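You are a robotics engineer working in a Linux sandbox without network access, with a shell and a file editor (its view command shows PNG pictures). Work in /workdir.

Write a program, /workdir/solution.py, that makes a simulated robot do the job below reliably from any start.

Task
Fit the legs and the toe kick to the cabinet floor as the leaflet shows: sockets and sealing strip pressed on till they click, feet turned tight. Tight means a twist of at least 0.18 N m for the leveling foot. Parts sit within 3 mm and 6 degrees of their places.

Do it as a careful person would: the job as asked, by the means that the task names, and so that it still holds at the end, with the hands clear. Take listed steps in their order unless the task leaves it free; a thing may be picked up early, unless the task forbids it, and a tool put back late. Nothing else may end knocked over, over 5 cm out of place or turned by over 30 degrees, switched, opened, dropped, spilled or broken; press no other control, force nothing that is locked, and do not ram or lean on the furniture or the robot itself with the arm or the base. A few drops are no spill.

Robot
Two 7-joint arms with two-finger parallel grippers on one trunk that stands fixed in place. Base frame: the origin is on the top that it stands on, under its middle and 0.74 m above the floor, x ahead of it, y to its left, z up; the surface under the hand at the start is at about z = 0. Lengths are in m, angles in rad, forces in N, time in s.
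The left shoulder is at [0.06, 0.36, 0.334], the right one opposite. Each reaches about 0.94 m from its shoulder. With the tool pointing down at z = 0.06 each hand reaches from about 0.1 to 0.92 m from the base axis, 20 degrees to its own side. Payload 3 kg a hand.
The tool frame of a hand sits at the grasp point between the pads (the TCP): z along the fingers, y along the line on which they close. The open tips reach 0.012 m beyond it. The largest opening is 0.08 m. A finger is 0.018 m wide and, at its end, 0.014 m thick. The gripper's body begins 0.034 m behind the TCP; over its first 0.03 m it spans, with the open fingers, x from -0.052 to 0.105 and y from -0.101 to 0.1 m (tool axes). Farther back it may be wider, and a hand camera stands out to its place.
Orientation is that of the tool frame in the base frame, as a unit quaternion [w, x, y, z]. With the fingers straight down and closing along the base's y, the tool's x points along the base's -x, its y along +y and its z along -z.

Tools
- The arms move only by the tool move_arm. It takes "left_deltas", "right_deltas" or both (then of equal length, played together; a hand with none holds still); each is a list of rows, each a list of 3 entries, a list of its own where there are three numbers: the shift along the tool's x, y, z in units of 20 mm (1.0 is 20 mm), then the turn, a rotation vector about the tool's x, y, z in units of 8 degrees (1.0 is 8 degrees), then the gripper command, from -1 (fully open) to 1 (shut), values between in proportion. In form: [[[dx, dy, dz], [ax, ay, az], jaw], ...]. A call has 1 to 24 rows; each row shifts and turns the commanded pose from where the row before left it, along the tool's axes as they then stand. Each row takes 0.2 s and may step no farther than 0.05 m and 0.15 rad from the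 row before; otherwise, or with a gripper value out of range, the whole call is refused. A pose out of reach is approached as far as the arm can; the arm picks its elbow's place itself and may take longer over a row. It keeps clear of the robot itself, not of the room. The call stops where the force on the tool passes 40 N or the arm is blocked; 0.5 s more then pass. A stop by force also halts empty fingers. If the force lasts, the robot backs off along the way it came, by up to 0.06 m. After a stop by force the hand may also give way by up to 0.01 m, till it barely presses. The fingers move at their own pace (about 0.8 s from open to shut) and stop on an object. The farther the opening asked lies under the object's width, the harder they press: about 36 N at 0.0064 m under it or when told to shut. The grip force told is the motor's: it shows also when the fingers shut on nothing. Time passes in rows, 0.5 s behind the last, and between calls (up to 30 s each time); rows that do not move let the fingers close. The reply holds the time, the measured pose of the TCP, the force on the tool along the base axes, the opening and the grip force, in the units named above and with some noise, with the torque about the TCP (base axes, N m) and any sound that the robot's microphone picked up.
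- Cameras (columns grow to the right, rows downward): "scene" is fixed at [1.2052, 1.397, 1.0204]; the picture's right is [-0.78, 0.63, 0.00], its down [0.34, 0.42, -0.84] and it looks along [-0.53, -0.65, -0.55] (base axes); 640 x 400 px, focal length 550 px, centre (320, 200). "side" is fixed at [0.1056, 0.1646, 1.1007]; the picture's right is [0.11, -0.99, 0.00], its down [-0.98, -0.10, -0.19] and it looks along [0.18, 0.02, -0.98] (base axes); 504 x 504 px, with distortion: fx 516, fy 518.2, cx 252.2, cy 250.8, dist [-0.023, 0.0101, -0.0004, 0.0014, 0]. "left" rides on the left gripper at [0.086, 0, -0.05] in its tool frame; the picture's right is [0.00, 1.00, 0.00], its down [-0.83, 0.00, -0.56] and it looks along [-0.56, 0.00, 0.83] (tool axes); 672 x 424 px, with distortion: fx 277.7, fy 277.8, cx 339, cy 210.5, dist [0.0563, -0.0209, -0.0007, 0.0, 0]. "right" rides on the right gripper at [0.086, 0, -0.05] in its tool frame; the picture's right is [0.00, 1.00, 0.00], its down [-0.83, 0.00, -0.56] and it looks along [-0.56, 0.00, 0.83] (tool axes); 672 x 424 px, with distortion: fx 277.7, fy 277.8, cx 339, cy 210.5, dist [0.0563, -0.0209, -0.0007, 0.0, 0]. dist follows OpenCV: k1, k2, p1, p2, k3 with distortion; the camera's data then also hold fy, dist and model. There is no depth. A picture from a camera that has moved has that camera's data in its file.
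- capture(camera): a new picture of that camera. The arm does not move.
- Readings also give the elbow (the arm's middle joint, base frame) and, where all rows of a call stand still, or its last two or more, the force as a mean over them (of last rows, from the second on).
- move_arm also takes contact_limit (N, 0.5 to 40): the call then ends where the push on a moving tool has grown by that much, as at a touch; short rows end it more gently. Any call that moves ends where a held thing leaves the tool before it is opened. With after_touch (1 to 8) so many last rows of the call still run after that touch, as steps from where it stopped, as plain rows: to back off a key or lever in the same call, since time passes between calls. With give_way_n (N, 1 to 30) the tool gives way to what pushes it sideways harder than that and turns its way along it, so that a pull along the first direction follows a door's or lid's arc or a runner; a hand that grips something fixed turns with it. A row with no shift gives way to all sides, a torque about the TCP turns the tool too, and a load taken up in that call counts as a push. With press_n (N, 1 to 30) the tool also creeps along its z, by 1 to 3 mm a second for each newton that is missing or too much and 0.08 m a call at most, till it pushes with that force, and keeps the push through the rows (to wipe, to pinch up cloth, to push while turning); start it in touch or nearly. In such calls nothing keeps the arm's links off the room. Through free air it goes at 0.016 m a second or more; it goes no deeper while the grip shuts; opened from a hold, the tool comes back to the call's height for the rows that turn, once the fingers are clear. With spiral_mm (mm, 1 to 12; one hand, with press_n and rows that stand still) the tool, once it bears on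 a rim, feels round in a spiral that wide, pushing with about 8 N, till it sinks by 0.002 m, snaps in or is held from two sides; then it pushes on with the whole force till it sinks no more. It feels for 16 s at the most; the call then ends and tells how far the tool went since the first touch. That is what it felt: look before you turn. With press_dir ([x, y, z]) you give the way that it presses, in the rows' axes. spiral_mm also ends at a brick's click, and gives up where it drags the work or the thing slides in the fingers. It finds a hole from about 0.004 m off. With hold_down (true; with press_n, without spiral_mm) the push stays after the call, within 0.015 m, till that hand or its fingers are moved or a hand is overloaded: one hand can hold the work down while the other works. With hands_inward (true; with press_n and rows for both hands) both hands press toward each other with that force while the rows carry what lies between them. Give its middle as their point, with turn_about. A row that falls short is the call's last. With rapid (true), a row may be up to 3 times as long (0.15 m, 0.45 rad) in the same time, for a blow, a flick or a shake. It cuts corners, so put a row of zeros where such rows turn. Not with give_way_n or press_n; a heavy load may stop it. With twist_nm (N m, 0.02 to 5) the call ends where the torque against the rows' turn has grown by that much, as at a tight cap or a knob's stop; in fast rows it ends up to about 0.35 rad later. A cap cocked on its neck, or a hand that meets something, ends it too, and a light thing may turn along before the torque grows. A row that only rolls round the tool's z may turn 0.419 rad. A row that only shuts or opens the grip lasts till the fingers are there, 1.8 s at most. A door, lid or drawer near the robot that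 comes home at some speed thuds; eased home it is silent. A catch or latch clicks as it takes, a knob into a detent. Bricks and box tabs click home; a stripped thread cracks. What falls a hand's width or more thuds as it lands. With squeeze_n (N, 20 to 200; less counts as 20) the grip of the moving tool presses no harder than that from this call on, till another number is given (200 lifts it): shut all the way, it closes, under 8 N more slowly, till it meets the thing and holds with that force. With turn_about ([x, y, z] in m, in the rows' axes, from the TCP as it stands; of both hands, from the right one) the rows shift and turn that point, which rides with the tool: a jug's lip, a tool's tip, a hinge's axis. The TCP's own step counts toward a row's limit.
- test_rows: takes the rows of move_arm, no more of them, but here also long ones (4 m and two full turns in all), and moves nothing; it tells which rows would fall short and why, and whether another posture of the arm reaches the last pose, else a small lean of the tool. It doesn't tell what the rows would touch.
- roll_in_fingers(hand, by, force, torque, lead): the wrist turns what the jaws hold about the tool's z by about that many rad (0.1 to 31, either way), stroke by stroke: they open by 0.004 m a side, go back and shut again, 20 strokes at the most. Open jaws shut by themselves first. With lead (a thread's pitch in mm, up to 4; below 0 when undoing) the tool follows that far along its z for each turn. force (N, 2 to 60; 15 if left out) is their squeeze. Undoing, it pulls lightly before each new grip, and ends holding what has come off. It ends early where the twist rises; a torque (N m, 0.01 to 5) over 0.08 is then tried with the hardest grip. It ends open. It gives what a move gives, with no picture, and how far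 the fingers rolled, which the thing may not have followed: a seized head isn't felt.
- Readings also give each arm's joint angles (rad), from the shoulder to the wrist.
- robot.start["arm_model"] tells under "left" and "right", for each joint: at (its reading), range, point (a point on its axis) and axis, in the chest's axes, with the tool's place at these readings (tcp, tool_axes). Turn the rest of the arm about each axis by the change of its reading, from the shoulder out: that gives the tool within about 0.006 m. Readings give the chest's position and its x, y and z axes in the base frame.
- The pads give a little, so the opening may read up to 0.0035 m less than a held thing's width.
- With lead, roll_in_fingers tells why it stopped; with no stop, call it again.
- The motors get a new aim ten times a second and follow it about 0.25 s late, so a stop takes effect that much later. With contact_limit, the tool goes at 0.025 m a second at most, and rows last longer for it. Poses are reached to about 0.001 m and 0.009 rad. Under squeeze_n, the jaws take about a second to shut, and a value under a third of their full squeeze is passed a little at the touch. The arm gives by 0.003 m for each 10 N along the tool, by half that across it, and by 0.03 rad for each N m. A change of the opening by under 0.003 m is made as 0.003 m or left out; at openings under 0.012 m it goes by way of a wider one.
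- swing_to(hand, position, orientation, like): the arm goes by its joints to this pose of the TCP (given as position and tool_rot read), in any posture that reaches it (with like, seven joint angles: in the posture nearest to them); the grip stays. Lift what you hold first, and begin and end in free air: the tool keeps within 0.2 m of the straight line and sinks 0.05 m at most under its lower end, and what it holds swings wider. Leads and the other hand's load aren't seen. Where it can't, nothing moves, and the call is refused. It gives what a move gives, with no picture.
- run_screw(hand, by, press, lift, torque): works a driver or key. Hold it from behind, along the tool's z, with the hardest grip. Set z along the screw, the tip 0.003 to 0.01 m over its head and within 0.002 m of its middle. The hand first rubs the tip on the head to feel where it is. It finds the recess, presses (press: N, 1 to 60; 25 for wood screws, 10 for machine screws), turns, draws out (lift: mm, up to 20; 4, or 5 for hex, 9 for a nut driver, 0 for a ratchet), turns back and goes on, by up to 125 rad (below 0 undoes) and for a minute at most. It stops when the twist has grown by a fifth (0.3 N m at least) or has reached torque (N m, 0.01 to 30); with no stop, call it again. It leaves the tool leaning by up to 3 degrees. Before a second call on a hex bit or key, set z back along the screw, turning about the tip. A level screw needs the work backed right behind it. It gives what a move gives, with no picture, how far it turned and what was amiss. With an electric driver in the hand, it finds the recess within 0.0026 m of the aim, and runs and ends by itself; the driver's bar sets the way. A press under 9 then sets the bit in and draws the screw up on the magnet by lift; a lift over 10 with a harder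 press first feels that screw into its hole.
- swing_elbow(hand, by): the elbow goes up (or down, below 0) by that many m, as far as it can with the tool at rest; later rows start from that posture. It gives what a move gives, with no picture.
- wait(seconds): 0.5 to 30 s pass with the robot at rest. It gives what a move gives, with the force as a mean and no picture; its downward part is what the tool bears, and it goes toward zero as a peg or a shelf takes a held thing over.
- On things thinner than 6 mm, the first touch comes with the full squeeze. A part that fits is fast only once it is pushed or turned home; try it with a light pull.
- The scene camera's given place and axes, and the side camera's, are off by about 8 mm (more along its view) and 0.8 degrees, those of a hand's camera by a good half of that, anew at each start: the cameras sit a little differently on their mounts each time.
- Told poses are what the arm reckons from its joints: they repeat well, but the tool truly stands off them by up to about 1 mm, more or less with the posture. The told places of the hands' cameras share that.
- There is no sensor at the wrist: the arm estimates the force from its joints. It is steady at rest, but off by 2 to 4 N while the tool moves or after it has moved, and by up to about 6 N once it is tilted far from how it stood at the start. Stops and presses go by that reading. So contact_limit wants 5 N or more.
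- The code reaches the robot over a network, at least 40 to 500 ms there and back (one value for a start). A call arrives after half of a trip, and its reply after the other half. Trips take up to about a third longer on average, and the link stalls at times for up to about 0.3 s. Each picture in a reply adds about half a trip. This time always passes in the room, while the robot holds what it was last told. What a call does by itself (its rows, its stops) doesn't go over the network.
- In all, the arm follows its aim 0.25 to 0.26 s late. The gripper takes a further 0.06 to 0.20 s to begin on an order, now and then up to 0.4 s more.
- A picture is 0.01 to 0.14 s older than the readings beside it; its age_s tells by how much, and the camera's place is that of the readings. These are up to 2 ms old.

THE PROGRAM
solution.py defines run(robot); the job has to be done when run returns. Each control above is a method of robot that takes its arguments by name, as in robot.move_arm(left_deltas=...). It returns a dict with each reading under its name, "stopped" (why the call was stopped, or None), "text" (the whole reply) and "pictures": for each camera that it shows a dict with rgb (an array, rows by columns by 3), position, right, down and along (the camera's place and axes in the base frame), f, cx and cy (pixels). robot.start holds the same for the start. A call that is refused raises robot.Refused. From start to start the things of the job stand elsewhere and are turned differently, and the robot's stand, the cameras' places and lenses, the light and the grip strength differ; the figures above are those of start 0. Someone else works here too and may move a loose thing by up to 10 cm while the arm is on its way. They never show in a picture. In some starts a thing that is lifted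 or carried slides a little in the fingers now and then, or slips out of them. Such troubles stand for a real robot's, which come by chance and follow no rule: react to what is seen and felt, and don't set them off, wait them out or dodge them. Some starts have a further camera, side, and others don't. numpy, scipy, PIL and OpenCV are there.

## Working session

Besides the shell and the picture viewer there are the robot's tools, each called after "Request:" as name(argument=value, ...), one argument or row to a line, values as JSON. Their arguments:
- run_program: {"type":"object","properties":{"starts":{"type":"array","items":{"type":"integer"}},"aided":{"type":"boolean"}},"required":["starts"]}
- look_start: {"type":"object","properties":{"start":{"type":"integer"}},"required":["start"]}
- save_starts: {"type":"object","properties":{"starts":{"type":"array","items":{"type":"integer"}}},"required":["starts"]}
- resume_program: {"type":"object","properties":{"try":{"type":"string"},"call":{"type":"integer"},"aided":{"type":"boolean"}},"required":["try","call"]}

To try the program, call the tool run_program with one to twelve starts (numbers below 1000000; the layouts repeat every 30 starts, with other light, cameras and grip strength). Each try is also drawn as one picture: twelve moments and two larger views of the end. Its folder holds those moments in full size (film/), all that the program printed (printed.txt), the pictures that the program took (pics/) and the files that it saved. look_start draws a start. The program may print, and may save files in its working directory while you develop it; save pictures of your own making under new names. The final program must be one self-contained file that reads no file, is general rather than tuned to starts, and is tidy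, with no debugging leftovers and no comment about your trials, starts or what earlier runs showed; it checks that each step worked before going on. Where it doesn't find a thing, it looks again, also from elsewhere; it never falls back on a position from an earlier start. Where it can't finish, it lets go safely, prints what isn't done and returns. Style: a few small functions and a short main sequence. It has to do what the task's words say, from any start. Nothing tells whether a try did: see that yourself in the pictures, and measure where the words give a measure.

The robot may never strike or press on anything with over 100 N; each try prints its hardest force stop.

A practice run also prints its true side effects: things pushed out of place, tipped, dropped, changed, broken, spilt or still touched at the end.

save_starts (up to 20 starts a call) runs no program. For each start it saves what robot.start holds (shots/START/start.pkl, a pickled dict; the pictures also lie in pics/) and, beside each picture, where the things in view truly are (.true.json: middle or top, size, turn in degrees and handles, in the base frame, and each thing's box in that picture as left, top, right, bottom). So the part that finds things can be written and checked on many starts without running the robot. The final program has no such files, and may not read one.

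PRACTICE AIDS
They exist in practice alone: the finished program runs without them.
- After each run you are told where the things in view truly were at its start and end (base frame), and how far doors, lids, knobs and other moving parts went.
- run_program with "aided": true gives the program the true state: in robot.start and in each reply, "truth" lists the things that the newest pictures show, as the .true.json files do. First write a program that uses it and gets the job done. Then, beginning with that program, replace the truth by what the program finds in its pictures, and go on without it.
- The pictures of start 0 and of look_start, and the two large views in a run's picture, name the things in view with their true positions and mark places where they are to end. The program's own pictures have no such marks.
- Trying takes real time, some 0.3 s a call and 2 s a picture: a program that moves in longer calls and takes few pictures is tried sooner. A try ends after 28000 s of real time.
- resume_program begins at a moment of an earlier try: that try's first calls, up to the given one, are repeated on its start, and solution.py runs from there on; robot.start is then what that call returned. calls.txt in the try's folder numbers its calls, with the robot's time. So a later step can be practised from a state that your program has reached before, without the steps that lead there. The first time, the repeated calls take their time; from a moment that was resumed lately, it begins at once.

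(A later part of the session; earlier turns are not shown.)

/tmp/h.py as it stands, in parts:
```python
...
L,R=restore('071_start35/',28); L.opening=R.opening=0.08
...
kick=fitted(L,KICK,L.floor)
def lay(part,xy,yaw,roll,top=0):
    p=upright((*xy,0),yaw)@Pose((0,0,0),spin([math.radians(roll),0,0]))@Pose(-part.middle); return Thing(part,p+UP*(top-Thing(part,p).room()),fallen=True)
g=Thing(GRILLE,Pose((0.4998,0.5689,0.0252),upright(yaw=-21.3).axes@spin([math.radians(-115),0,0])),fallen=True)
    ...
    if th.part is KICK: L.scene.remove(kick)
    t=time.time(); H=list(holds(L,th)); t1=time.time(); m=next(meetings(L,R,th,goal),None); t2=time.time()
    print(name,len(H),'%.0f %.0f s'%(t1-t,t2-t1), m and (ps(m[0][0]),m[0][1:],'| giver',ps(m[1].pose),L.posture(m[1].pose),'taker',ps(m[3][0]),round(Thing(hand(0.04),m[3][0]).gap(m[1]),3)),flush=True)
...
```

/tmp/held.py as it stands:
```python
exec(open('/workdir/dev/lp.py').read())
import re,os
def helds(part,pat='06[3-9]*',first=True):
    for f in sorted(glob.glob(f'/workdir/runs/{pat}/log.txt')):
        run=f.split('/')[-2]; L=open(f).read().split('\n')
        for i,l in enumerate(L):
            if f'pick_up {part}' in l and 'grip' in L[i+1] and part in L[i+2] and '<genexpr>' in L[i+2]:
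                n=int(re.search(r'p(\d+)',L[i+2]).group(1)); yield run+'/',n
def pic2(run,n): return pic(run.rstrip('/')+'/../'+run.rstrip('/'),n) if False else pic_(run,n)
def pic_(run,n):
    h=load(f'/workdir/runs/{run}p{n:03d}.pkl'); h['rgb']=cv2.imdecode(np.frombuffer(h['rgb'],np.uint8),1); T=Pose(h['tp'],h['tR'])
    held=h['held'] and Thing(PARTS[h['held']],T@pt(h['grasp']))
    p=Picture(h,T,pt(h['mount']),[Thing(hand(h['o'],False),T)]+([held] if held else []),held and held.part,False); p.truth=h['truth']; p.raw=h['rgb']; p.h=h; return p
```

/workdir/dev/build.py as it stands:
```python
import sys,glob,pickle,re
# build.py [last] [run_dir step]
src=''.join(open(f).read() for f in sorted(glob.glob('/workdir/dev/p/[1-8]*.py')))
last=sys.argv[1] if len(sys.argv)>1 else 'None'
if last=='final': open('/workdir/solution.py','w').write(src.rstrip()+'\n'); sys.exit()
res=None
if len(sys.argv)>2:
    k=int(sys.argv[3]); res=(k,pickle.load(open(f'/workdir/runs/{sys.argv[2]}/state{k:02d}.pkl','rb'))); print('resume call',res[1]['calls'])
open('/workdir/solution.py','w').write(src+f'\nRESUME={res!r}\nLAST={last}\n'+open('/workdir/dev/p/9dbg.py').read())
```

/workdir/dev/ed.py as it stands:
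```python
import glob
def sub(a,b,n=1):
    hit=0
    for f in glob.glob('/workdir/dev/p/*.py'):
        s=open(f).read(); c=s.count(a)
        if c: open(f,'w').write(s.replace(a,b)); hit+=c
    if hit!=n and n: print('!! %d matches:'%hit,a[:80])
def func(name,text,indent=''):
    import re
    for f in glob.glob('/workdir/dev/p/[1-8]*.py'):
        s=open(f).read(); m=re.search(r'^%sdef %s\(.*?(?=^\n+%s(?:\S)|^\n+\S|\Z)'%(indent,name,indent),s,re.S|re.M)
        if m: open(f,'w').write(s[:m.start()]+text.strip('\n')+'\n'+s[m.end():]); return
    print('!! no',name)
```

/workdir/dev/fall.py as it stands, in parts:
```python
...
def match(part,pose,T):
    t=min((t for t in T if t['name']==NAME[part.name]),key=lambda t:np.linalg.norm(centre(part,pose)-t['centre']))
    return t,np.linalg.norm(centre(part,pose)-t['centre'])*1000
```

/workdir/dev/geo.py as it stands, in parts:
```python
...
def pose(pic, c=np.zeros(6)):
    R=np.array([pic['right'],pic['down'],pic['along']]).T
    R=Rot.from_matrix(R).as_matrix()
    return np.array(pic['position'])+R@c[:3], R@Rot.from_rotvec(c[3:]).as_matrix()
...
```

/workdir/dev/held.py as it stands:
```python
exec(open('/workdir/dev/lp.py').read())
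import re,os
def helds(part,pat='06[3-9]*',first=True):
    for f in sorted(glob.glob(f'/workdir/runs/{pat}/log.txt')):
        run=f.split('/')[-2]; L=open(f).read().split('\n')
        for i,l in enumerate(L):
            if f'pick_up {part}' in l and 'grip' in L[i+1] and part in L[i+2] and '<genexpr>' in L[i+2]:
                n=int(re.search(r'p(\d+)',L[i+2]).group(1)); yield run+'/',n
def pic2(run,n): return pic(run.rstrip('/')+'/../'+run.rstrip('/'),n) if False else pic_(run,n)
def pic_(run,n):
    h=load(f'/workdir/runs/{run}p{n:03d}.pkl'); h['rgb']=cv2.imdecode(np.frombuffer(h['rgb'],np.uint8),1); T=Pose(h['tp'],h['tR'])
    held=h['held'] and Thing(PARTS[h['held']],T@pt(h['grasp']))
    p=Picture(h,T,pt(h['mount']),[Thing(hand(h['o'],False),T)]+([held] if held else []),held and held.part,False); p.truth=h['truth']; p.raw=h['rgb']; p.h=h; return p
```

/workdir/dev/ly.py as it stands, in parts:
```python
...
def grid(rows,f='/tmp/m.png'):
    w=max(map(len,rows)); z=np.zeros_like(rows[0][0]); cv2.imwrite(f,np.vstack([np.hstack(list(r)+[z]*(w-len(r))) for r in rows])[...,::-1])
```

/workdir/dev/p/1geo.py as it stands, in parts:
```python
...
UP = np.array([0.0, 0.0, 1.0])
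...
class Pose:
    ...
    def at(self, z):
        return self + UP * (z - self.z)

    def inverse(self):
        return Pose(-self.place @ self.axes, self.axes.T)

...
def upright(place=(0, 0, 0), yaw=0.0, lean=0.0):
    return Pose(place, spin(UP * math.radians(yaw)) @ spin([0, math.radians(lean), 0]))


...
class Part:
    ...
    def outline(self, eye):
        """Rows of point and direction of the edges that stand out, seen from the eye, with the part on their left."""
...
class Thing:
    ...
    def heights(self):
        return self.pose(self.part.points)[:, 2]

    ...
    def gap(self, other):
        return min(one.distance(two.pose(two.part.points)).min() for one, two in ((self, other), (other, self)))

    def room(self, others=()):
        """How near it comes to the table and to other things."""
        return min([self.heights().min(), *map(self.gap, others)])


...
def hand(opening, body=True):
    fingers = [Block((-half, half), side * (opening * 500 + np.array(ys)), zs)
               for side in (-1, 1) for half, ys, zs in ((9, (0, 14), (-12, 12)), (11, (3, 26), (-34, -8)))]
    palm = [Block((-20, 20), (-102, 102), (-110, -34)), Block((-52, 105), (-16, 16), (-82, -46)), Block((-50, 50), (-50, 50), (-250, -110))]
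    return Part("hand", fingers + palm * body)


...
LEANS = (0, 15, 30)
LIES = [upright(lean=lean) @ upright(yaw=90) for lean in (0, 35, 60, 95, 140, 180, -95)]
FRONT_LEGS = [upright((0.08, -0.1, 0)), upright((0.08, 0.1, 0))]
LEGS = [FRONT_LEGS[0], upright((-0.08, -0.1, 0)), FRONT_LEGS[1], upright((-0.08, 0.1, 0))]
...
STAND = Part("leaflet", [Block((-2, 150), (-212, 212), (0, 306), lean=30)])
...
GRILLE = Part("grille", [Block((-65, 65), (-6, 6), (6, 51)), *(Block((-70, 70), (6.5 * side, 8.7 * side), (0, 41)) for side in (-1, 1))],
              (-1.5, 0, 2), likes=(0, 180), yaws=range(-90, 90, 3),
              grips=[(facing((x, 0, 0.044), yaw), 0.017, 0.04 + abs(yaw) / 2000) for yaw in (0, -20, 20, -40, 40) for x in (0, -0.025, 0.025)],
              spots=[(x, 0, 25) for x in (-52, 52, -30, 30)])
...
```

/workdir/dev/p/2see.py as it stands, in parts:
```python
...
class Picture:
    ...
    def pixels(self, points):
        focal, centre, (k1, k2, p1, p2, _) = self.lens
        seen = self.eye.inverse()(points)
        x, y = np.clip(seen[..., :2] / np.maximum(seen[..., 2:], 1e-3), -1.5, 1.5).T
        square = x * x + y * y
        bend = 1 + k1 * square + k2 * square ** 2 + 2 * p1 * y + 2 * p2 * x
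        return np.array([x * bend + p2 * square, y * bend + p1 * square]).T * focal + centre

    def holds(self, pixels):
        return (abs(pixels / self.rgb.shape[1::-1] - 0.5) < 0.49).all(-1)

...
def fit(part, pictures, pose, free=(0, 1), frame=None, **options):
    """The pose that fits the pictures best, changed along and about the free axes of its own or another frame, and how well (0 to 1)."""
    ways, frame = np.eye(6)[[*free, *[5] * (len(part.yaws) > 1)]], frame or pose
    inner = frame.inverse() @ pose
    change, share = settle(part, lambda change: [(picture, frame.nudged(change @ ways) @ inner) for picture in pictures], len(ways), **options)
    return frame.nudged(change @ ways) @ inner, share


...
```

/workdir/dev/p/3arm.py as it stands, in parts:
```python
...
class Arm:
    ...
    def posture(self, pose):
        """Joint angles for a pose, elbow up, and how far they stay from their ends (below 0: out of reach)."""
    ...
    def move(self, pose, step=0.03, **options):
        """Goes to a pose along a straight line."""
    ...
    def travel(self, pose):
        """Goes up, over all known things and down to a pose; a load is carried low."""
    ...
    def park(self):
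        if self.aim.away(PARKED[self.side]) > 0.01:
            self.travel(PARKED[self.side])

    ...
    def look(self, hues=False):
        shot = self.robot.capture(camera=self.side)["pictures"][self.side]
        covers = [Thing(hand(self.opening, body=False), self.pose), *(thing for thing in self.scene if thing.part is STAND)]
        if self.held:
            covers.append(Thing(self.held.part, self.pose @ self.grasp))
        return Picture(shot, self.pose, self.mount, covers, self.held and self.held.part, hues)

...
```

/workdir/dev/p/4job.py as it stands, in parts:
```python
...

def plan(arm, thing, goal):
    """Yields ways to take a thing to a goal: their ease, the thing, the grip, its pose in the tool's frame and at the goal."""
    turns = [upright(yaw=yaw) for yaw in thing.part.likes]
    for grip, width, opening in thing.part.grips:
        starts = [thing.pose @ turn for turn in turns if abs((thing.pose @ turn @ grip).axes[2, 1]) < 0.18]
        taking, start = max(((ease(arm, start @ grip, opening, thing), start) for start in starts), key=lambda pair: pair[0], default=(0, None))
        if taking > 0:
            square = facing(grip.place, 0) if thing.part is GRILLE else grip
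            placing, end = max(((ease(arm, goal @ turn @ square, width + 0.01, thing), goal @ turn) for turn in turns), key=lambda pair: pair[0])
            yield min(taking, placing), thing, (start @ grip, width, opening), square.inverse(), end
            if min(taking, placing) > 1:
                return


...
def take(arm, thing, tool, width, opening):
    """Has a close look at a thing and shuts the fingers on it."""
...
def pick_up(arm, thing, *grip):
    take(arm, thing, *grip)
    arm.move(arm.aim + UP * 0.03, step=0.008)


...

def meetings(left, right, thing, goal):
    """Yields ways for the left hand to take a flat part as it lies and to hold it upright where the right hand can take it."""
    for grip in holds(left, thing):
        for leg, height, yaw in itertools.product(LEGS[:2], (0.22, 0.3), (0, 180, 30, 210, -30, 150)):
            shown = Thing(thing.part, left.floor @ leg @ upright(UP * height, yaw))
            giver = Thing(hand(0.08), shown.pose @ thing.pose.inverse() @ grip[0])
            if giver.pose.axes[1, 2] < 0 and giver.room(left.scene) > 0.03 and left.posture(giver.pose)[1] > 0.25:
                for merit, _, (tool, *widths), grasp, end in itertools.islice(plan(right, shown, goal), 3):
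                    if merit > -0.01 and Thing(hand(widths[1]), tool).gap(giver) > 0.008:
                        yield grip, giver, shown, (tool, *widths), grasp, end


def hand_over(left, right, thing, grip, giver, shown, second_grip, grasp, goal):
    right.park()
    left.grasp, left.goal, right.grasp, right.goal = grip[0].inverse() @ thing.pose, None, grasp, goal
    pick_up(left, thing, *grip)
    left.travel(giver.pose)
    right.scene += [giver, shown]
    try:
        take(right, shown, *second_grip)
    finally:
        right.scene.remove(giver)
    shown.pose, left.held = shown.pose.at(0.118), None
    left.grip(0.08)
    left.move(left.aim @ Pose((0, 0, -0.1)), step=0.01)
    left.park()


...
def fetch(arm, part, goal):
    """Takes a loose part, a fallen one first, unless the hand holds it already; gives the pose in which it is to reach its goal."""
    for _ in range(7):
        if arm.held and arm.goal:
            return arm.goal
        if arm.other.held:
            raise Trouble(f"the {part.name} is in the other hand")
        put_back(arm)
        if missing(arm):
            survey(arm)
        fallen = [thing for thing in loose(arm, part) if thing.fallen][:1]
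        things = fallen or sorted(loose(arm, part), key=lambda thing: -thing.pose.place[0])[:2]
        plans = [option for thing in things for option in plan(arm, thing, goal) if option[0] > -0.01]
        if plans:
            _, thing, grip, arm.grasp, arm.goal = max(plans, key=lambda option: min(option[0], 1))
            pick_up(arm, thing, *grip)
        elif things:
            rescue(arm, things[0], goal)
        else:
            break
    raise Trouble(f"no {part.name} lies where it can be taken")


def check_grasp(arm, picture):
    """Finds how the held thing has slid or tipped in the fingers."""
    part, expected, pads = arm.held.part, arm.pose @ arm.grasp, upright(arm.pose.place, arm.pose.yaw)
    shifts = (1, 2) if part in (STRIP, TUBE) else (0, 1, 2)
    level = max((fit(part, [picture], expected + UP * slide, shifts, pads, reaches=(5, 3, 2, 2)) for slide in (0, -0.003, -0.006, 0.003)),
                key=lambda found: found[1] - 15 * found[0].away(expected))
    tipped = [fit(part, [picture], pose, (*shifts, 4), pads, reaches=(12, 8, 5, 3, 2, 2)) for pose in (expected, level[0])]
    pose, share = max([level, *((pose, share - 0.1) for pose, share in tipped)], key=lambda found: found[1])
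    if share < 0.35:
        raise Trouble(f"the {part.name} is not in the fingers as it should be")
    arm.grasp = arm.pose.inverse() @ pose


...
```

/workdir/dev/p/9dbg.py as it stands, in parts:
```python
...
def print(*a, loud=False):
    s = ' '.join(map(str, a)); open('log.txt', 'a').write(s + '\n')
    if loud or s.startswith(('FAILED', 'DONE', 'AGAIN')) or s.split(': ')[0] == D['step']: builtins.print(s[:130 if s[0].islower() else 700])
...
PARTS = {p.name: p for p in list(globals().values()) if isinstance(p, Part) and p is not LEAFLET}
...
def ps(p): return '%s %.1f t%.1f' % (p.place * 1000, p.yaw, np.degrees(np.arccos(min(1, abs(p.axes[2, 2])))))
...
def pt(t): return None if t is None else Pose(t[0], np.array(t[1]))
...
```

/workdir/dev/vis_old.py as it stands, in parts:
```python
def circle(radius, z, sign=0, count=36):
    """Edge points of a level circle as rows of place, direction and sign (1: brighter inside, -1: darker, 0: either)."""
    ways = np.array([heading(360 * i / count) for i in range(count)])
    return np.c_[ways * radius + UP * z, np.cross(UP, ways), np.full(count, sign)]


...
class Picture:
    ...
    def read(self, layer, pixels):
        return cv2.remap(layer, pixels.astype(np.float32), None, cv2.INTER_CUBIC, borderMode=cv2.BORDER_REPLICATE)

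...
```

```bash
cd /workdir/dev; sed -n 1,8p /tmp/h.py | grep -v "^for name" > /tmp/h0.py; cat > /tmp/h2.py <<'E'
exec(open('/tmp/h0.py').read())
print(L.model['range'].T)
_e=ease
def ease(arm,pose,o,but):
    r=_e(arm,pose,o,but); h=Thing(hand(o),pose); w=min((t for t in arm.scene if t is not but),key=h.gap)
    print('  ',ps(pose),'%.3f'%o,'%.4f'%r,'table %.4f'%h.heights().min(),w.part.name,'%.4f'%h.gap(w)); return r
print(g.room(),g.room(L.scene))
list(holds(L,g)); ease=_e
th=lay(GRILLE,(0.58,0.55),0,90); goal=kick.pose+UP*0.041
for grip in list(holds(L,th))[:10]:
    shown=Thing(GRILLE,L.floor@LEGS[0]@upright(UP*0.22,0)); giver=Thing(hand(0.08),shown.pose@th.pose.inverse()@grip[0])
    print(ps(th.pose.inverse()@grip[0]),grip[1:],giver.pose.axes[:,2],[(round(m,3),round(Thing(hand(0.04),t[0]).gap(giver),3)) for m,_,t,_,_ in itertools.islice(plan(R,shown,goal),3)])
E
timeout 500 python3 /tmp/h2.py 2>&1 | cut -c1-190 | head -70
```

```text
[[-2.86 -1.73 -2.86  0.1  -2.86 -0.58 -3.65]
 [ 2.86  1.73  2.86  3.04  2.86  3.12  2.08]]
-0.0017913780709955633 -0.0017913780709955633
   [460.43 611.06  17.98] -21.3 t24.2 0.071 -0.0123 table -0.0133 rack 0.0052
   [461.54 613.91  25.37] -21.3 t24.2 0.071 -0.0049 table -0.0059 rack 0.0112
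   [459.44 611.39  17.85] -21.3 t28.2 0.071 -0.0138 table -0.0148 rack 0.0047
   [458.58 614.88  25.  ] -21.3 t28.2 0.071 -0.0067 table -0.0077 rack 0.0119
   [461.37 610.64  17.85] -21.3 t28.2 0.071 -0.0138 table -0.0148 rack 0.0045
   [464.37 612.63  25.  ] -21.3 t28.2 0.071 -0.0067 table -0.0077 rack 0.0080
   [458.8  611.54  17.63] -21.3 t34.3 0.071 -0.0146 table -0.0156 rack 0.0037
   [456.64 615.32  24.35] -21.3 t34.3 0.071 -0.0079 table -0.0089 rack 0.0094
   [462.21 610.13  17.49] -21.3 t37.8 0.071 -0.0150 table -0.0160 rack 0.0037
   [466.89 611.12  23.91] -21.3 t37.8 0.071 -0.0086 table -0.0096 rack 0.0063
   [458.18 611.62  17.32] -21.3 t41.7 0.071 -0.0152 table -0.0162 rack 0.0022
   [454.8  615.58  23.39] -21.3 t41.7 0.071 -0.0092 table -0.0102 rack 0.0081
   [460.43 611.06  17.98] 158.7 t24.2 0.071 -0.0123 table -0.0133 rack 0.0052
   [461.54 613.91  25.37] 158.7 t24.2 0.071 -0.0049 table -0.0059 rack 0.0112
   [461.37 610.64  17.85] 158.7 t28.2 0.071 -0.0138 table -0.0148 rack 0.0045
   [464.37 612.63  25.  ] 158.7 t28.2 0.071 -0.0067 table -0.0077 rack 0.0080
   [459.44 611.39  17.85] 158.7 t28.2 0.071 -0.0138 table -0.0148 rack 0.0047
   [458.58 614.88  25.  ] 158.7 t28.2 0.071 -0.0067 table -0.0077 rack 0.0119
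   [458.48 611.59  17.49] 158.7 t37.8 0.071 -0.0150 table -0.0160 rack 0.0029
   [455.71 615.47  23.91] 158.7 t37.8 0.071 -0.0086 table -0.0096 rack 0.0092
   [457.62 611.64  16.91] 158.7 t49.8 0.071 -0.0155 table -0.0165 rack 0.0030
   [453.11 615.65  22.17] 158.7 t49.8 0.071 -0.0103 table -0.0113 rack 0.0072
   [456.9  611.56  16.15] 158.7 t62.9 0.071 -0.0240 table -0.0250 rack 0.0030
   [450.96 615.39  19.9 ] 158.7 t62.9 0.071 -0.0202 table -0.0212 rack 0.0054
   [557.32 573.29  17.98] -21.3 t24.2 0.071 -0.0123 table -0.0133 leaflet 0.0266
   [558.43 576.13  25.37] -21.3 t24.2 0.071 -0.0049 table -0.0059 leaflet 0.0292
   [556.34 573.61  17.85] -21.3 t28.2 0.071 -0.0138 table -0.0148 leaflet 0.0248
   [555.48 577.1   25.  ] -21.3 t28.2 0.071 -0.0067 table -0.0077 leaflet 0.0285
   [558.27 572.86  17.85] -21.3 t28.2 0.071 -0.0138 table -0.0148 leaflet 0.0216
   [561.26 574.85  25.  ] -21.3 t28.2 0.071 -0.0067 table -0.0077 leaflet 0.0243
   [559.11 572.36  17.49] -21.3 t37.8 0.071 -0.0150 table -0.0160 leaflet 0.0166
   [563.78 573.34  23.91] -21.3 t37.8 0.071 -0.0086 table -0.0096 leaflet 0.0179
   [559.78 571.81  16.91] -21.3 t49.8 0.071 -0.0155 table -0.0165 leaflet -0.0028
   [565.81 571.71  22.17] -21.3 t49.8 0.071 -0.0103 table -0.0113 leaflet -0.0042
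   [560.25 571.26  16.15] -21.3 t62.9 0.071 -0.0240 table -0.0250 leaflet -0.0220
   [567.22 570.06  19.9 ] -21.3 t62.9 0.071 -0.0233 table -0.0212 leaflet -0.0243
   [557.32 573.29  17.98] 158.7 t24.2 0.071 -0.0123 table -0.0133 leaflet 0.0266
   [558.43 576.13  25.37] 158.7 t24.2 0.071 -0.0049 table -0.0059 leaflet 0.0292
   [558.27 572.86  17.85] 158.7 t28.2 0.071 -0.0138 table -0.0148 leaflet 0.0215
   [561.26 574.85  25.  ] 158.7 t28.2 0.071 -0.0067 table -0.0077 leaflet 0.0238
   [556.34 573.61  17.85] 158.7 t28.2 0.071 -0.0138 table -0.0148 leaflet 0.0248
   [555.48 577.1   25.  ] 158.7 t28.2 0.071 -0.0067 table -0.0077 leaflet 0.0285
   [558.84 572.53  17.63] 158.7 t34.3 0.071 -0.0146 table -0.0156 leaflet 0.0129
   [562.99 573.86  24.35] 158.7 t34.3 0.071 -0.0079 table -0.0089 leaflet 0.0146
   [555.38 573.81  17.49] 158.7 t37.8 0.071 -0.0150 table -0.0160 rack 0.0197
   [552.6  577.7   23.91] 158.7 t37.8 0.071 -0.0086 table -0.0096 rack 0.0248
   [559.35 572.18  17.32] 158.7 t41.7 0.071 -0.0152 table -0.0162 leaflet 0.0054
   [564.52 572.8   23.39] 158.7 t41.7 0.071 -0.0092 table -0.0102 leaflet 0.0064
   [480.92 603.07  17.98] -21.3 t24.2 0.071 -0.0123 table -0.0133 rack 0.0060
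   [482.03 605.92  25.37] -21.3 t24.2 0.071 -0.0049 table -0.0059 rack 0.0107
   [479.94 603.4   17.85] -21.3 t28.2 0.071 -0.0138 table -0.0148 rack 0.0050
   [479.08 606.89  25.  ] -21.3 t28.2 0.071 -0.0067 table -0.0077 rack 0.0088
   [481.87 602.65  17.85] -21.3 t28.2 0.071 -0.0138 table -0.0148 rack 0.0050
   [484.87 604.63  25.  ] -21.3 t28.2 0.071 -0.0067 table -0.0077 rack 0.0107
   [479.29 603.54  17.63] -21.3 t34.3 0.071 -0.0146 table -0.0156 rack 0.0042
   [477.14 607.33  24.35] -21.3 t34.3 0.071 -0.0079 table -0.0089 rack 0.0077
   [482.71 602.14  17.49] -21.3 t37.8 0.071 -0.0150 table -0.0160 rack 0.0039
   [487.38 603.12  23.91] -21.3 t37.8 0.071 -0.0086 table -0.0096 rack 0.0103
   [478.68 603.63  17.32] -21.3 t41.7 0.071 -0.0152 table -0.0162 rack 0.0036
   [475.3  607.59  23.39] -21.3 t41.7 0.071 -0.0092 table -0.0102 rack 0.0077
   [480.92 603.07  17.98] 158.7 t24.2 0.071 -0.0123 table -0.0133 rack 0.0060
   [482.03 605.92  25.37] 158.7 t24.2 0.071 -0.0049 table -0.0059 rack 0.0107
   [481.87 602.65  17.85] 158.7 t28.2 0.071 -0.0138 table -0.0148 rack 0.0050
   [484.87 604.63  25.  ] 158.7 t28.2 0.071 -0.0067 table -0.0077 rack 0.0107
   [479.94 603.4   17.85] 158.7 t28.2 0.071 -0.0138 table -0.0148 rack 0.0050
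   [479.08 606.89  25.  ] 158.7 t28.2 0.071 -0.0067 table -0.0077 rack 0.0088
   [486.59 603.65  24.35] 158.7 t34.3 0.071 -0.0079 table -0.0089 rack 0.0107
```

```bash
cd /workdir/dev; cat > /tmp/h2.py <<'E'
exec(open('/tmp/h0.py').read())
th=lay(GRILLE,(0.58,0.55),0,90); goal=kick.pose+UP*0.041
for grip in list(holds(L,th))[:8]:
    shown=Thing(GRILLE,L.floor@LEGS[0]@upright(UP*0.22,0)); giver=Thing(hand(0.08),shown.pose@th.pose.inverse()@grip[0])
    print(ps(th.pose.inverse()@grip[0]),grip[1],giver.pose.axes[:,2],[(round(float(m),3),round(float(Thing(hand(0.04),t[0]).gap(giver)),3)) for m,_,t,_,_ in itertools.islice(plan(R,shown,goal),3)])
for yaw in (0,180): print(ease(R,goal@upright(yaw=yaw)@GRILLE.grips[0][0],0.027,None),ease(L,goal@upright(yaw=yaw)@GRILLE.grips[0][0],0.027,None))
E
timeout 500 python3 /tmp/h2.py 2>&1 | cut -c1-190 | head -70
```

```text
[-52.    4.   25.5] -0.0 t90.0 0.05 [ 0. -1. -0.] [(1.051, -0.002)]
[-52.    12.    25.75] -0.0 t90.0 0.051 [ 0. -1. -0.] [(1.051, 0.004)]
[-55.11  11.59  25.75] -0.0 t90.0 0.051 [ 0.26 -0.97 -0.  ] [(1.051, 0.0)]
[-48.89  11.59  25.75] -0.0 t90.0 0.051 [-0.26 -0.97 -0.  ] [(1.051, -0.015)]
[-57.07  10.88  25.75] -0.0 t90.0 0.051 [ 0.42 -0.91 -0.  ] [(1.051, -0.002)]
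[-52.    4.   25.5] 116.6 t90.0 0.05 [ 0. -1. -0.] [(1.051, -0.002)]
[-52.    12.    25.25] 116.6 t90.0 0.051 [ 0. -1. -0.] [(1.051, 0.004)]
[-48.89  11.59  25.25] 116.6 t90.0 0.051 [-0.26 -0.97 -0.  ] [(1.051, -0.015)]
1.0509974072560688 1.0303146853737084
1.0281632663655853 1.043673867624683
```

```bash
cd /workdir/dev; cat > /tmp/e2.py <<'E'
exec(open('/workdir/dev/ed.py').read())
sub("def plan(arm, thing, goal):","def plan(arm, thing, goal, grips):")
sub("    for grip, width, opening in thing.part.grips:","    for grip, width, opening in grips:")
sub("in plan(arm, thing, goal) if","in plan(arm, thing, goal, part.grips) if")
func('meetings','''
def meetings(left, right, thing, goal):
    """Yields ways for the left hand to take a flat part as it lies and to hold it upright where the right hand can take it."""
    for first, leg, height, yaw in itertools.product(holds(left, thing), LEGS[:2], (0.22, 0.3), (0, 180, 30, 210, -30, 150)):
        shown = Thing(thing.part, left.floor @ leg @ upright(UP * height, yaw))
        giver = Thing(hand(first[2]), shown.pose @ thing.pose.inverse() @ first[0])
        if giver.pose.axes[1, 2] < 0 and giver.room(left.scene) > 0.03 and left.posture(giver.pose)[1] > 0.25:
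            for grip in thing.part.grips[:3]:
                for merit, _, second, grasp, end in plan(right, shown, goal, [grip]):
                    if merit > -0.01 and Thing(hand(second[2]), second[0]).gap(giver) > 0.008:
                        yield first, second, giver, shown, grasp, end
''')
func('hand_over','''
def hand_over(left, right, thing, first, second, giver, shown, grasp, goal):
    right.park()
    left.grasp, left.goal, right.grasp, right.goal = first[0].inverse() @ thing.pose, None, grasp, goal
    pick_up(left, thing, *first)
    left.travel(giver.pose)
    right.scene += [giver, shown]
    try:
        take(right, shown, *second)
    finally:
        right.scene.remove(giver)
    shown.pose, left.held = shown.pose.at(0.118), None
    left.grip(first[2])
    left.move(left.aim @ Pose((0, 0, -0.1)), step=0.01)
    left.park()
''')
E
python3 /tmp/e2.py; sed -i 's/m and (ps.*$/m and (ps(m[0][0]),float(m[0][1]),"| giver",ps(m[2].pose),L.posture(m[2].pose)[0],"taker",ps(m[1][0]),round(float(Thing(hand(0.04),m[1][0]).gap(m[2])),3)),flush=True)/' /tmp/h.py; timeout 550 python3 /tmp/h.py | head -4;  python3 build.py 29 071_start35 28
```

```text
real 0 1 1 s None
grille (0.58, 0.55) 0 90 19 2 3 s ('[528.  550.   12.7] -0.0 t0.0', 0.05, '| giver', '[379.47 124.96 263.5 ] -29.9 t90.0', array([ 0.36,  0.15, -0.27,  2.48,  1.21,  1.81, -1.1 ]), 'taker', '[444.21  83.08 282.  ] 150.1 t0.0', 0.012)
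grille (0.58, 0.55) 0 -90 19 2 5 s ('[522.93 549.75  19.58] -0.0 t25.0', 0.051, '| giver', '[479.6  106.5  263.25] -179.9 t90.0', array([-1.22,  1.44,  1.42,  2.33,  0.15,  0.92, -3.4 ]), 'taker', '[397.54  95.52 282.  ] 0.1 t0.0', 0.015)
grille (0.58, 0.55) 70 90 20 2 3 s ('[598.02 598.78  12.7 ] 70.0 t0.0', 0.051, '| giver', '[474.54  99.62 263.75] 6.3 t90.0', array([ 0.35,  0.12, -0.2 ,  2.52,  1.71,  1.52, -1.07]), 'taker', '[397.54  95.52 282.  ] 0.1 t0.0', 0.01)
resume call 696Traceback (most recent call last):
  File "/tmp/h.py", line 12, in <module>
    print(name,len(H),'%.0f %.0f s'%(t1-t,t2-t1), m and (ps(m[0][0]),float(m[0][1]),"| giver",ps(m[2].pose),L.posture(m[2].pose)[0],"taker",ps(m[1][0]),round(float(Thing(hand(0.04),m[1][0]).gap(m[2])),3)),flush=True)
    ~~~~~^^^^^^^^^^^^^^^^^^^^^^^^^^^^^^^^^^^^^^^^^^^^^^^^^^^^^^^^^^^^^^^^^^^^^^^^^^^^^^^^^^^^^^^^^^^^^^^^^^^^^^^^^^^^^^^^^^^^^^^^^^^^^^^^^^^^^^^^^^^^^^^^^^^^^^^^^^^^^^^^^^^^^^^^^^^^^^^^^^^^^^^^^^^^^^^^^^^^^^^^^^^^^^^
BrokenPipeError: [Errno 32] Broken pipe
Exception ignored on flushing sys.stdout:
BrokenPipeError: [Errno 32] Broken pipe
```

Request:
resume_program(
  try="071_start35",
  call=696,
  aided=true,
)

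```text
start 35: the program ran to its end; ended at 1435 s after 99 calls; force stops 0; side effects: none; picture: runs/072_start35/film.png
truly, at the start (base frame, m): leg tube middle [0.26, 0.54, 0.038], turned 0.0 degrees; leg tube middle [0.325, 0.54, 0.038], turned 0.0 degrees; leg tube middle [0.39, 0.54, 0.038], turned 0.0 degrees; leg tube middle [0.455, 0.54, 0.038], turned 0.0 degrees; toe kick clip middle [0.213, 0.595, 0.012], turned -84.0 degrees; toe kick clip middle [0.373, 0.612, 0.012], turned -122.0 degrees; toe kick middle [0.38, -0.146, 0.046], turned -180.0 degrees; vent grille middle [0.534, 0.635, 0.025], turned -3.0 degrees; leg socket middle [0.26, 0.46, 0.023], turned 0.0 degrees; leveling foot middle [0.255, -0.06, 0.022], turned 0.0 degrees; leg socket middle [0.325, 0.46, 0.023], turned 0.0 degrees; leveling foot middle [0.332, -0.06, 0.022], turned 0.0 degrees; leg socket middle [0.39, 0.46, 0.023], turned 0.0 degrees; leveling foot middle [0.409, -0.06, 0.022], turned 0.0 degrees; leg socket middle [0.455, 0.46, 0.023], turned 0.0 degrees; leveling foot middle [0.486, -0.06, 0.022], turned 0.0 degrees
truly, at the end (base frame, m): leg tube middle [0.263, 0.295, 0.061], turned 43.0 degrees; leg tube middle [0.423, 0.295, 0.061], turned 115.0 degrees; leg tube middle [0.263, 0.095, 0.061], turned 112.0 degrees; leg tube middle [0.423, 0.095, 0.061], turned 34.0 degrees; toe kick clip middle [0.432, 0.295, 0.057], turned -90.0 degrees; toe kick clip middle [0.432, 0.095, 0.057], turned -90.0 degrees; toe kick middle [0.462, 0.196, 0.064], turned -90.0 degrees; vent grille middle [0.466, 0.196, 0.084], turned -90.0 degrees; leg socket middle [0.263, 0.295, 0.026], turned -65.0 degrees; leveling foot middle [0.263, 0.295, 0.1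], turned 118.0 degrees; leg socket middle [0.423, 0.295, 0.026], turned 44.0 degrees; leveling foot middle [0.423, 0.295, 0.1], turned -87.0 degrees; leg socket middle [0.263, 0.095, 0.026], turned -76.0 degrees; leveling foot middle [0.263, 0.095, 0.1], turned 111.0 degrees; leg socket middle [0.423, 0.095, 0.026], turned -165.0 degrees; leveling foot middle [0.422, 0.095, 0.1], turned 107.0 degrees
fit_grille: the left arm stopped: stopped (left hand): the held thing left the tool; the commanded pose is now the measured one
fit_grille: the grille is in the other hand
fit_grille: the grille caught on an edge
fit_grille: the grille caught on an edge
DONE real 379
```

```bash
cd /workdir/runs; cut -c1-210 072_start35/log.txt
```

```text
STEP 28 fit_grille call 697 real 0 cpu 0
   pick  [533.9 635.4  44. ] -2.8 t0.0 w 0.017 ease 1.05 to -90 ease 1.04
   p60 take grille 0.74 d [-0.3 -0.   0. ] [0.  0.  0.2] -> [533.6 635.4   0. ] -2.6 t0.0 TRUE [0.534, 0.635, 0.025] y-3.0 t0 z[0.0, 0.051]
    grip 16.2 32.7
    #708 swing_to ['stopped (left hand): the held thing left the tool; the commanded pose is now the measured one'] [431.5 194.9 188. ] [0.42, -0.17, 0.0, 2.69, 0.0, 0.62, -1.16] [0.5535, 0.4961, 0.188] [-0.23,
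fit_grille: the left arm stopped: stopped (left hand): the held thing left the tool; the commanded pose is now the measured one
   p67 strays [[450.0, 540.0], [230.0, 76.0], [434.0, 68.0], [346.0, -148.0]]
   p73 lying grille 6 views at [450. 540.  25.] 0.71 [464.5 568.7  24.6] axis [ 3.4 -9.4 -0.9] tilt 95 TRUE [0.474, 0.545, 0.024] y20.0 t90 z[0.015, 0.032]
    grille [464.5 568.7  24.6] -157.3 t84.7 TRUE [0.474, 0.545, 0.024] y20.0 t90 z[0.015, 0.032]
    {'socket': 0, 'tube': 0, 'clip': 0, 'grille': 1}
   hand_over cpu 75
   pick FALLEN [424.5 526.3  34.4] 19.7 t5.3 w 0.051 ease 1.02 to -160 ease -0.09
   p74 take grille 0.72 d [0.7 0.7 0. ] [-0.   0.4 -0. ] -> [465.1 569.5  24.6] -156.9 t84.7 TRUE [0.474, 0.545, 0.024] y20.0 t90 z[0.015, 0.032]
    grip 50.1 33.1
    REFUSED swing_to it found no way there; nothing moved
   pick  [444.2  83.1 282. ] 150.1 t0.0 w 0.017 ease 1.05 to 90 ease -0.05
   p75 take grille 0.35 d [1.3 2.  0. ] [ 0.   0.  -0.5] -> [423.9  97.5 238. ] -30.4 t0.0 TRUE [0.423, 0.098, 0.264] y-30.0 t5 z[0.238, 0.29]
    grip 16.5 33.5
fit_grille: the grille is in the other hand
   p76 held grille 0.59 d [0.1 1.4 0.3] [-0.  -0.  -0.2] -> [431.4 196.5 144.1] 89.4 t0.2 TRUE [0.431, 0.195, 0.169] y-90.0 t3 z[0.143, 0.195]
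   p76 offer toe kick 0.81 d [-0.8 -0.2  0. ] [ 0.  0. -0.] -> [465.7 194.7  18. ] 89.7 t0.0 TRUE [0.462, 0.195, 0.064] y-90.0 t0 z[0.018, 0.11]
fit_grille: the grille caught on an edge
   p77 held grille 0.69 d [-0.1 -0.8  1. ] [ 0.   0.  -0.2] -> [432.3 193.8 145.2] 89.4 t0.3 TRUE [0.431, 0.194, 0.168] y-90.0 t3 z[0.139, 0.197]
   p77 offer toe kick 0.82 d [-0.  -0.5  0. ] [ 0.  0. -0.] -> [466.4 194.5  18. ] 89.7 t0.0 TRUE [0.462, 0.195, 0.064] y-90.0 t0 z[0.018, 0.11]
fit_grille: the grille caught on an edge
   p78 held grille 0.64 d [ 0.  -1.4  1.8] [ 0. -0.  0.] -> [432.1 193.5 146.4] 89.6 t0.1 TRUE [0.431, 0.194, 0.165] y-90.0 t7 z[0.131, 0.198]
   p78 offer toe kick 0.82 d [ 0.2 -0.2  0. ] [ 0.   0.  -0.1] -> [466.7 194.8  18. ] 89.6 t0.0 TRUE [0.462, 0.195, 0.064] y-90.0 t0 z[0.018, 0.11]
    sink 3.1 off [ 0.4 -0.2  3.1] f [ 0.4 -0.4  6.7]
DONE real 379
```

View /workdir/runs/072_start35/film.png

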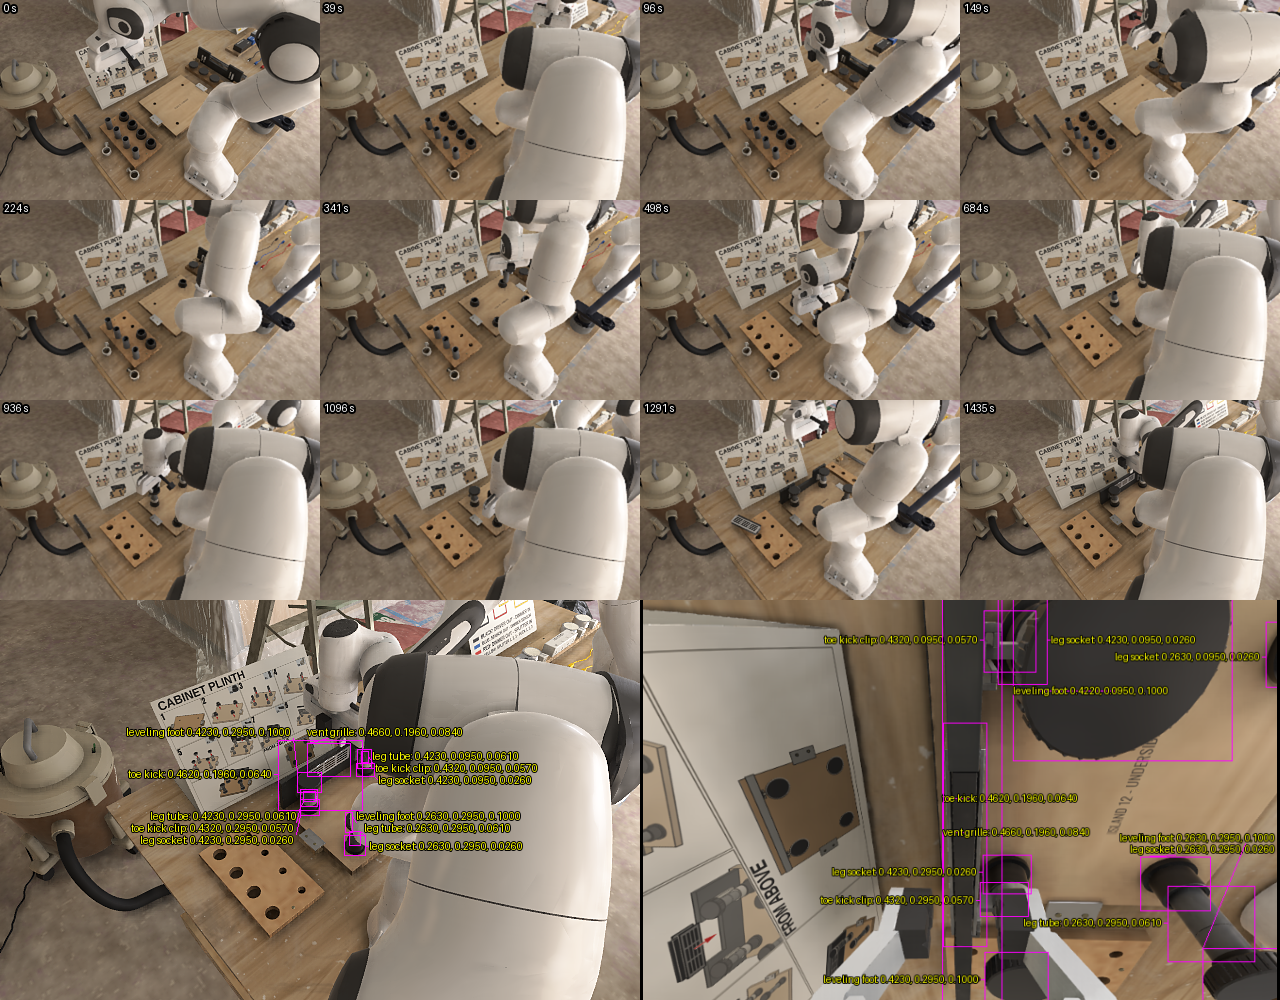

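```bash
cd /workdir/dev; cat > /tmp/g.py <<'E'
exec(open('/workdir/dev/ly.py').read())
run='072_start35/'
ims=[]
for n in (75,76,78):
    p=pic_(run,n); 
    if n==75: pose=upright((0.4239,0.0975,0.238),-30.4)
    else: pose=p.tool@pt(p.h['grasp'])
    im=cv2.resize(p.raw,None,fx=1.5,fy=1.5,interpolation=cv2.INTER_CUBIC)
    for q in p.pixels(pose(p.outline(GRILLE,pose)[:,:3])): cv2.circle(im,tuple(np.int32((q+0.5)*1.5)),1,(0,255,0),-1)
    ims.append(im[:,280:760])
    if n>75:
        pads=upright(p.tool.place,p.tool.yaw)
        for t in (-7,-3,0,3,7):
            r=fit(GRILLE,[p],pads@upright(lean=t)@pads.inverse()@pose,(0,1,2,4),pads,reaches=(5,3,2,2)); print(n,t,ps(r[0]),'%.2f'%r[1])
grid([ims])
E
python3 /tmp/g.py
```

```text
76 -7 [431.76 197.31 146.81] 89.1 t3.4 0.50
76 -3 [431.34 196.9  145.06] 89.6 t1.4 0.55
76 0 [431.33 196.86 145.19] 89.6 t1.5 0.56
76 3 [430.8  193.82 140.16] 90.0 t3.7 0.43
76 7 [431.47 189.91 136.54] 89.2 t9.2 0.43
78 -7 [431.71 195.5  149.15] 90.0 t2.1 0.46
78 -3 [431.7  191.95 142.29] 90.0 t4.7 0.80
78 0 [432.19 190.74 140.02] 89.6 t6.9 0.80
78 3 [432.24 190.62 139.94] 89.5 t7.1 0.76
78 7 [432.24 190.58 139.87] 89.5 t7.3 0.76
```

View /tmp/m.png

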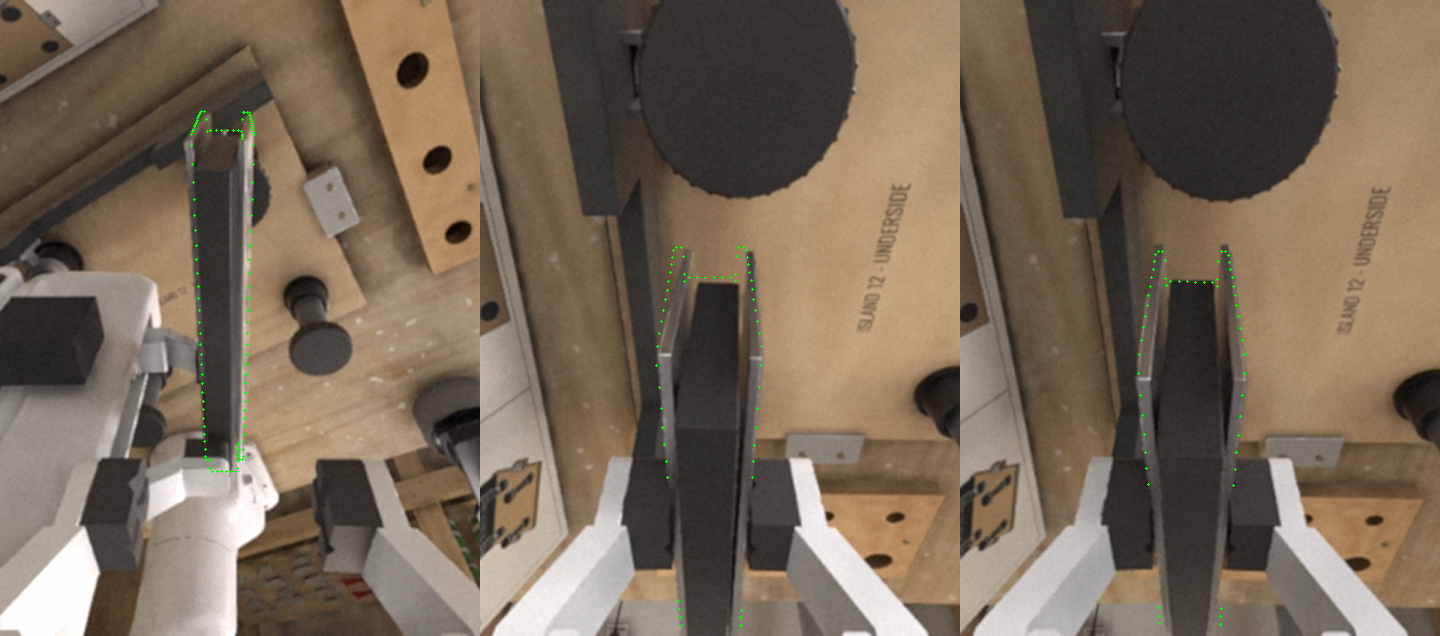

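```bash
cd /workdir/dev; cat > /tmp/e3.py <<'E'
exec(open('/workdir/dev/ed.py').read())
sub("for lean in (0, 35, 60, 95, 140, 180, -95)]","for lean in (0, 35, 60, 90, 105, 140, 180, -90)]")
sub("*(thing for thing in self.scene if thing.part is STAND)]","*(thing for thing in self.scene if thing.part.name in (\"leaflet\", \"hand\"))]")
sub("    tipped = [fit(part, [picture], pose, (*shifts, 4), pads, reaches=(12, 8, 5, 3, 2, 2)) for pose in (expected, level[0])]",
"    tipped = [fit(part, [picture], pose, (*shifts, 4), pads, reaches=(12, 8, 5, 3, 2, 2)[skip:]) for pose in (expected, level[0]) for skip in (0, 2)]")
E
python3 /tmp/e3.py; cat /tmp/l2.py; cat > /tmp/c.py <<'E'
exec(open('/workdir/dev/ly.py').read())
from multiprocessing import Pool
J=[]
for f in sorted(glob.glob('/workdir/runs/07[12]*/log.txt')):
    for l in open(f):
        m=re.match(r'\s+p(\d+) held (.*?) (\S+) d .* t(\S+) TRUE .* t(\d+) z',l)
        if m: J.append((f.split('/')[-2]+'/',int(m[1]),m[2],float(m[3]),float(m[4]),int(m[5])))
def one(j):
    p=pic_(j[0],j[1]); a=Rb(); a.held=Thing(PARTS[j[2]],None); a.pose=p.tool; a.grasp=pt(p.h['grasp'])
    try: check_grasp(a,p)
    except Trouble: return -1
    return (a.pose@a.grasp).tilt
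with Pool(2) as P: T=P.map(one,J)
print(len(J))
for j,t in zip(J,T):
    if abs(t-j[4])>0.7 or abs(t-j[5])>1.5: print(j,round(t,1))
E
time timeout 550 python3 /tmp/c.py
```

```text
exec(open('/workdir/dev/ly.py').read())
from multiprocessing import Pool
def go(i):
    c=C[i]
    P,near=setup(c); t=time.time(); th,sh=lying(c['part'],P,c['point'],near); return th.pose,sh,time.time()-t
C=list(cases())
with Pool(2) as pool: Rr=pool.map(go,range(len(C)))
rows=[]
for c,(pose,sh,t) in zip(C,Rr):
    print(c['run'],c['n'],c['part'].name,c['k'],'there' if c['there'] else '-----','%.2f'%sh,'tilt %.0f/%d'%(pose.tilt,c['tilt']),'err %.1f'%(1000*np.linalg.norm(centre(c['part'],pose)-c['c'])),'%.0fs'%t)
    if c["part"] is TUBE and 45<c["tilt"]<135 or sh<0.6 and c["there"]: rows.append([crop(p,c["c"],[(c["part"],pose)],1,70) for p in setup(c)[0]])
grid(rows)
166
('071_start16/', 39, 'tube', 0.94, 1.7, 0) 1.7
('071_start19/', 39, 'tube', 0.71, 0.3, 1) 1.7
('071_start19/', 41, 'tube', 0.74, 0.1, 0) 1.0
('071_start3/', 29, 'socket', 0.79, 0.2, 0) 1.1
('071_start3/', 49, 'clip', 0.76, 0.2, 3) 0.2
('071_start35/', 29, 'socket', 0.82, 0.1, 0) 1.6
('071_start35/', 51, 'foot', 0.72, 0.2, 0) 1.4
('071_start4/', 50, 'tube', 0.37, 0.3, 3) 0.3
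('071_start6/', 51, 'foot', 0.74, 1.5, 0) 1.5
('072_start35/', 76, 'grille', 0.59, 0.2, 3) 0.2
('072_start35/', 77, 'grille', 0.69, 0.3, 3) 0.3
('072_start35/', 78, 'grille', 0.64, 0.1, 7) 6.9
real	0m38.129s
user	1m11.853s
sys	0m0.885s
```

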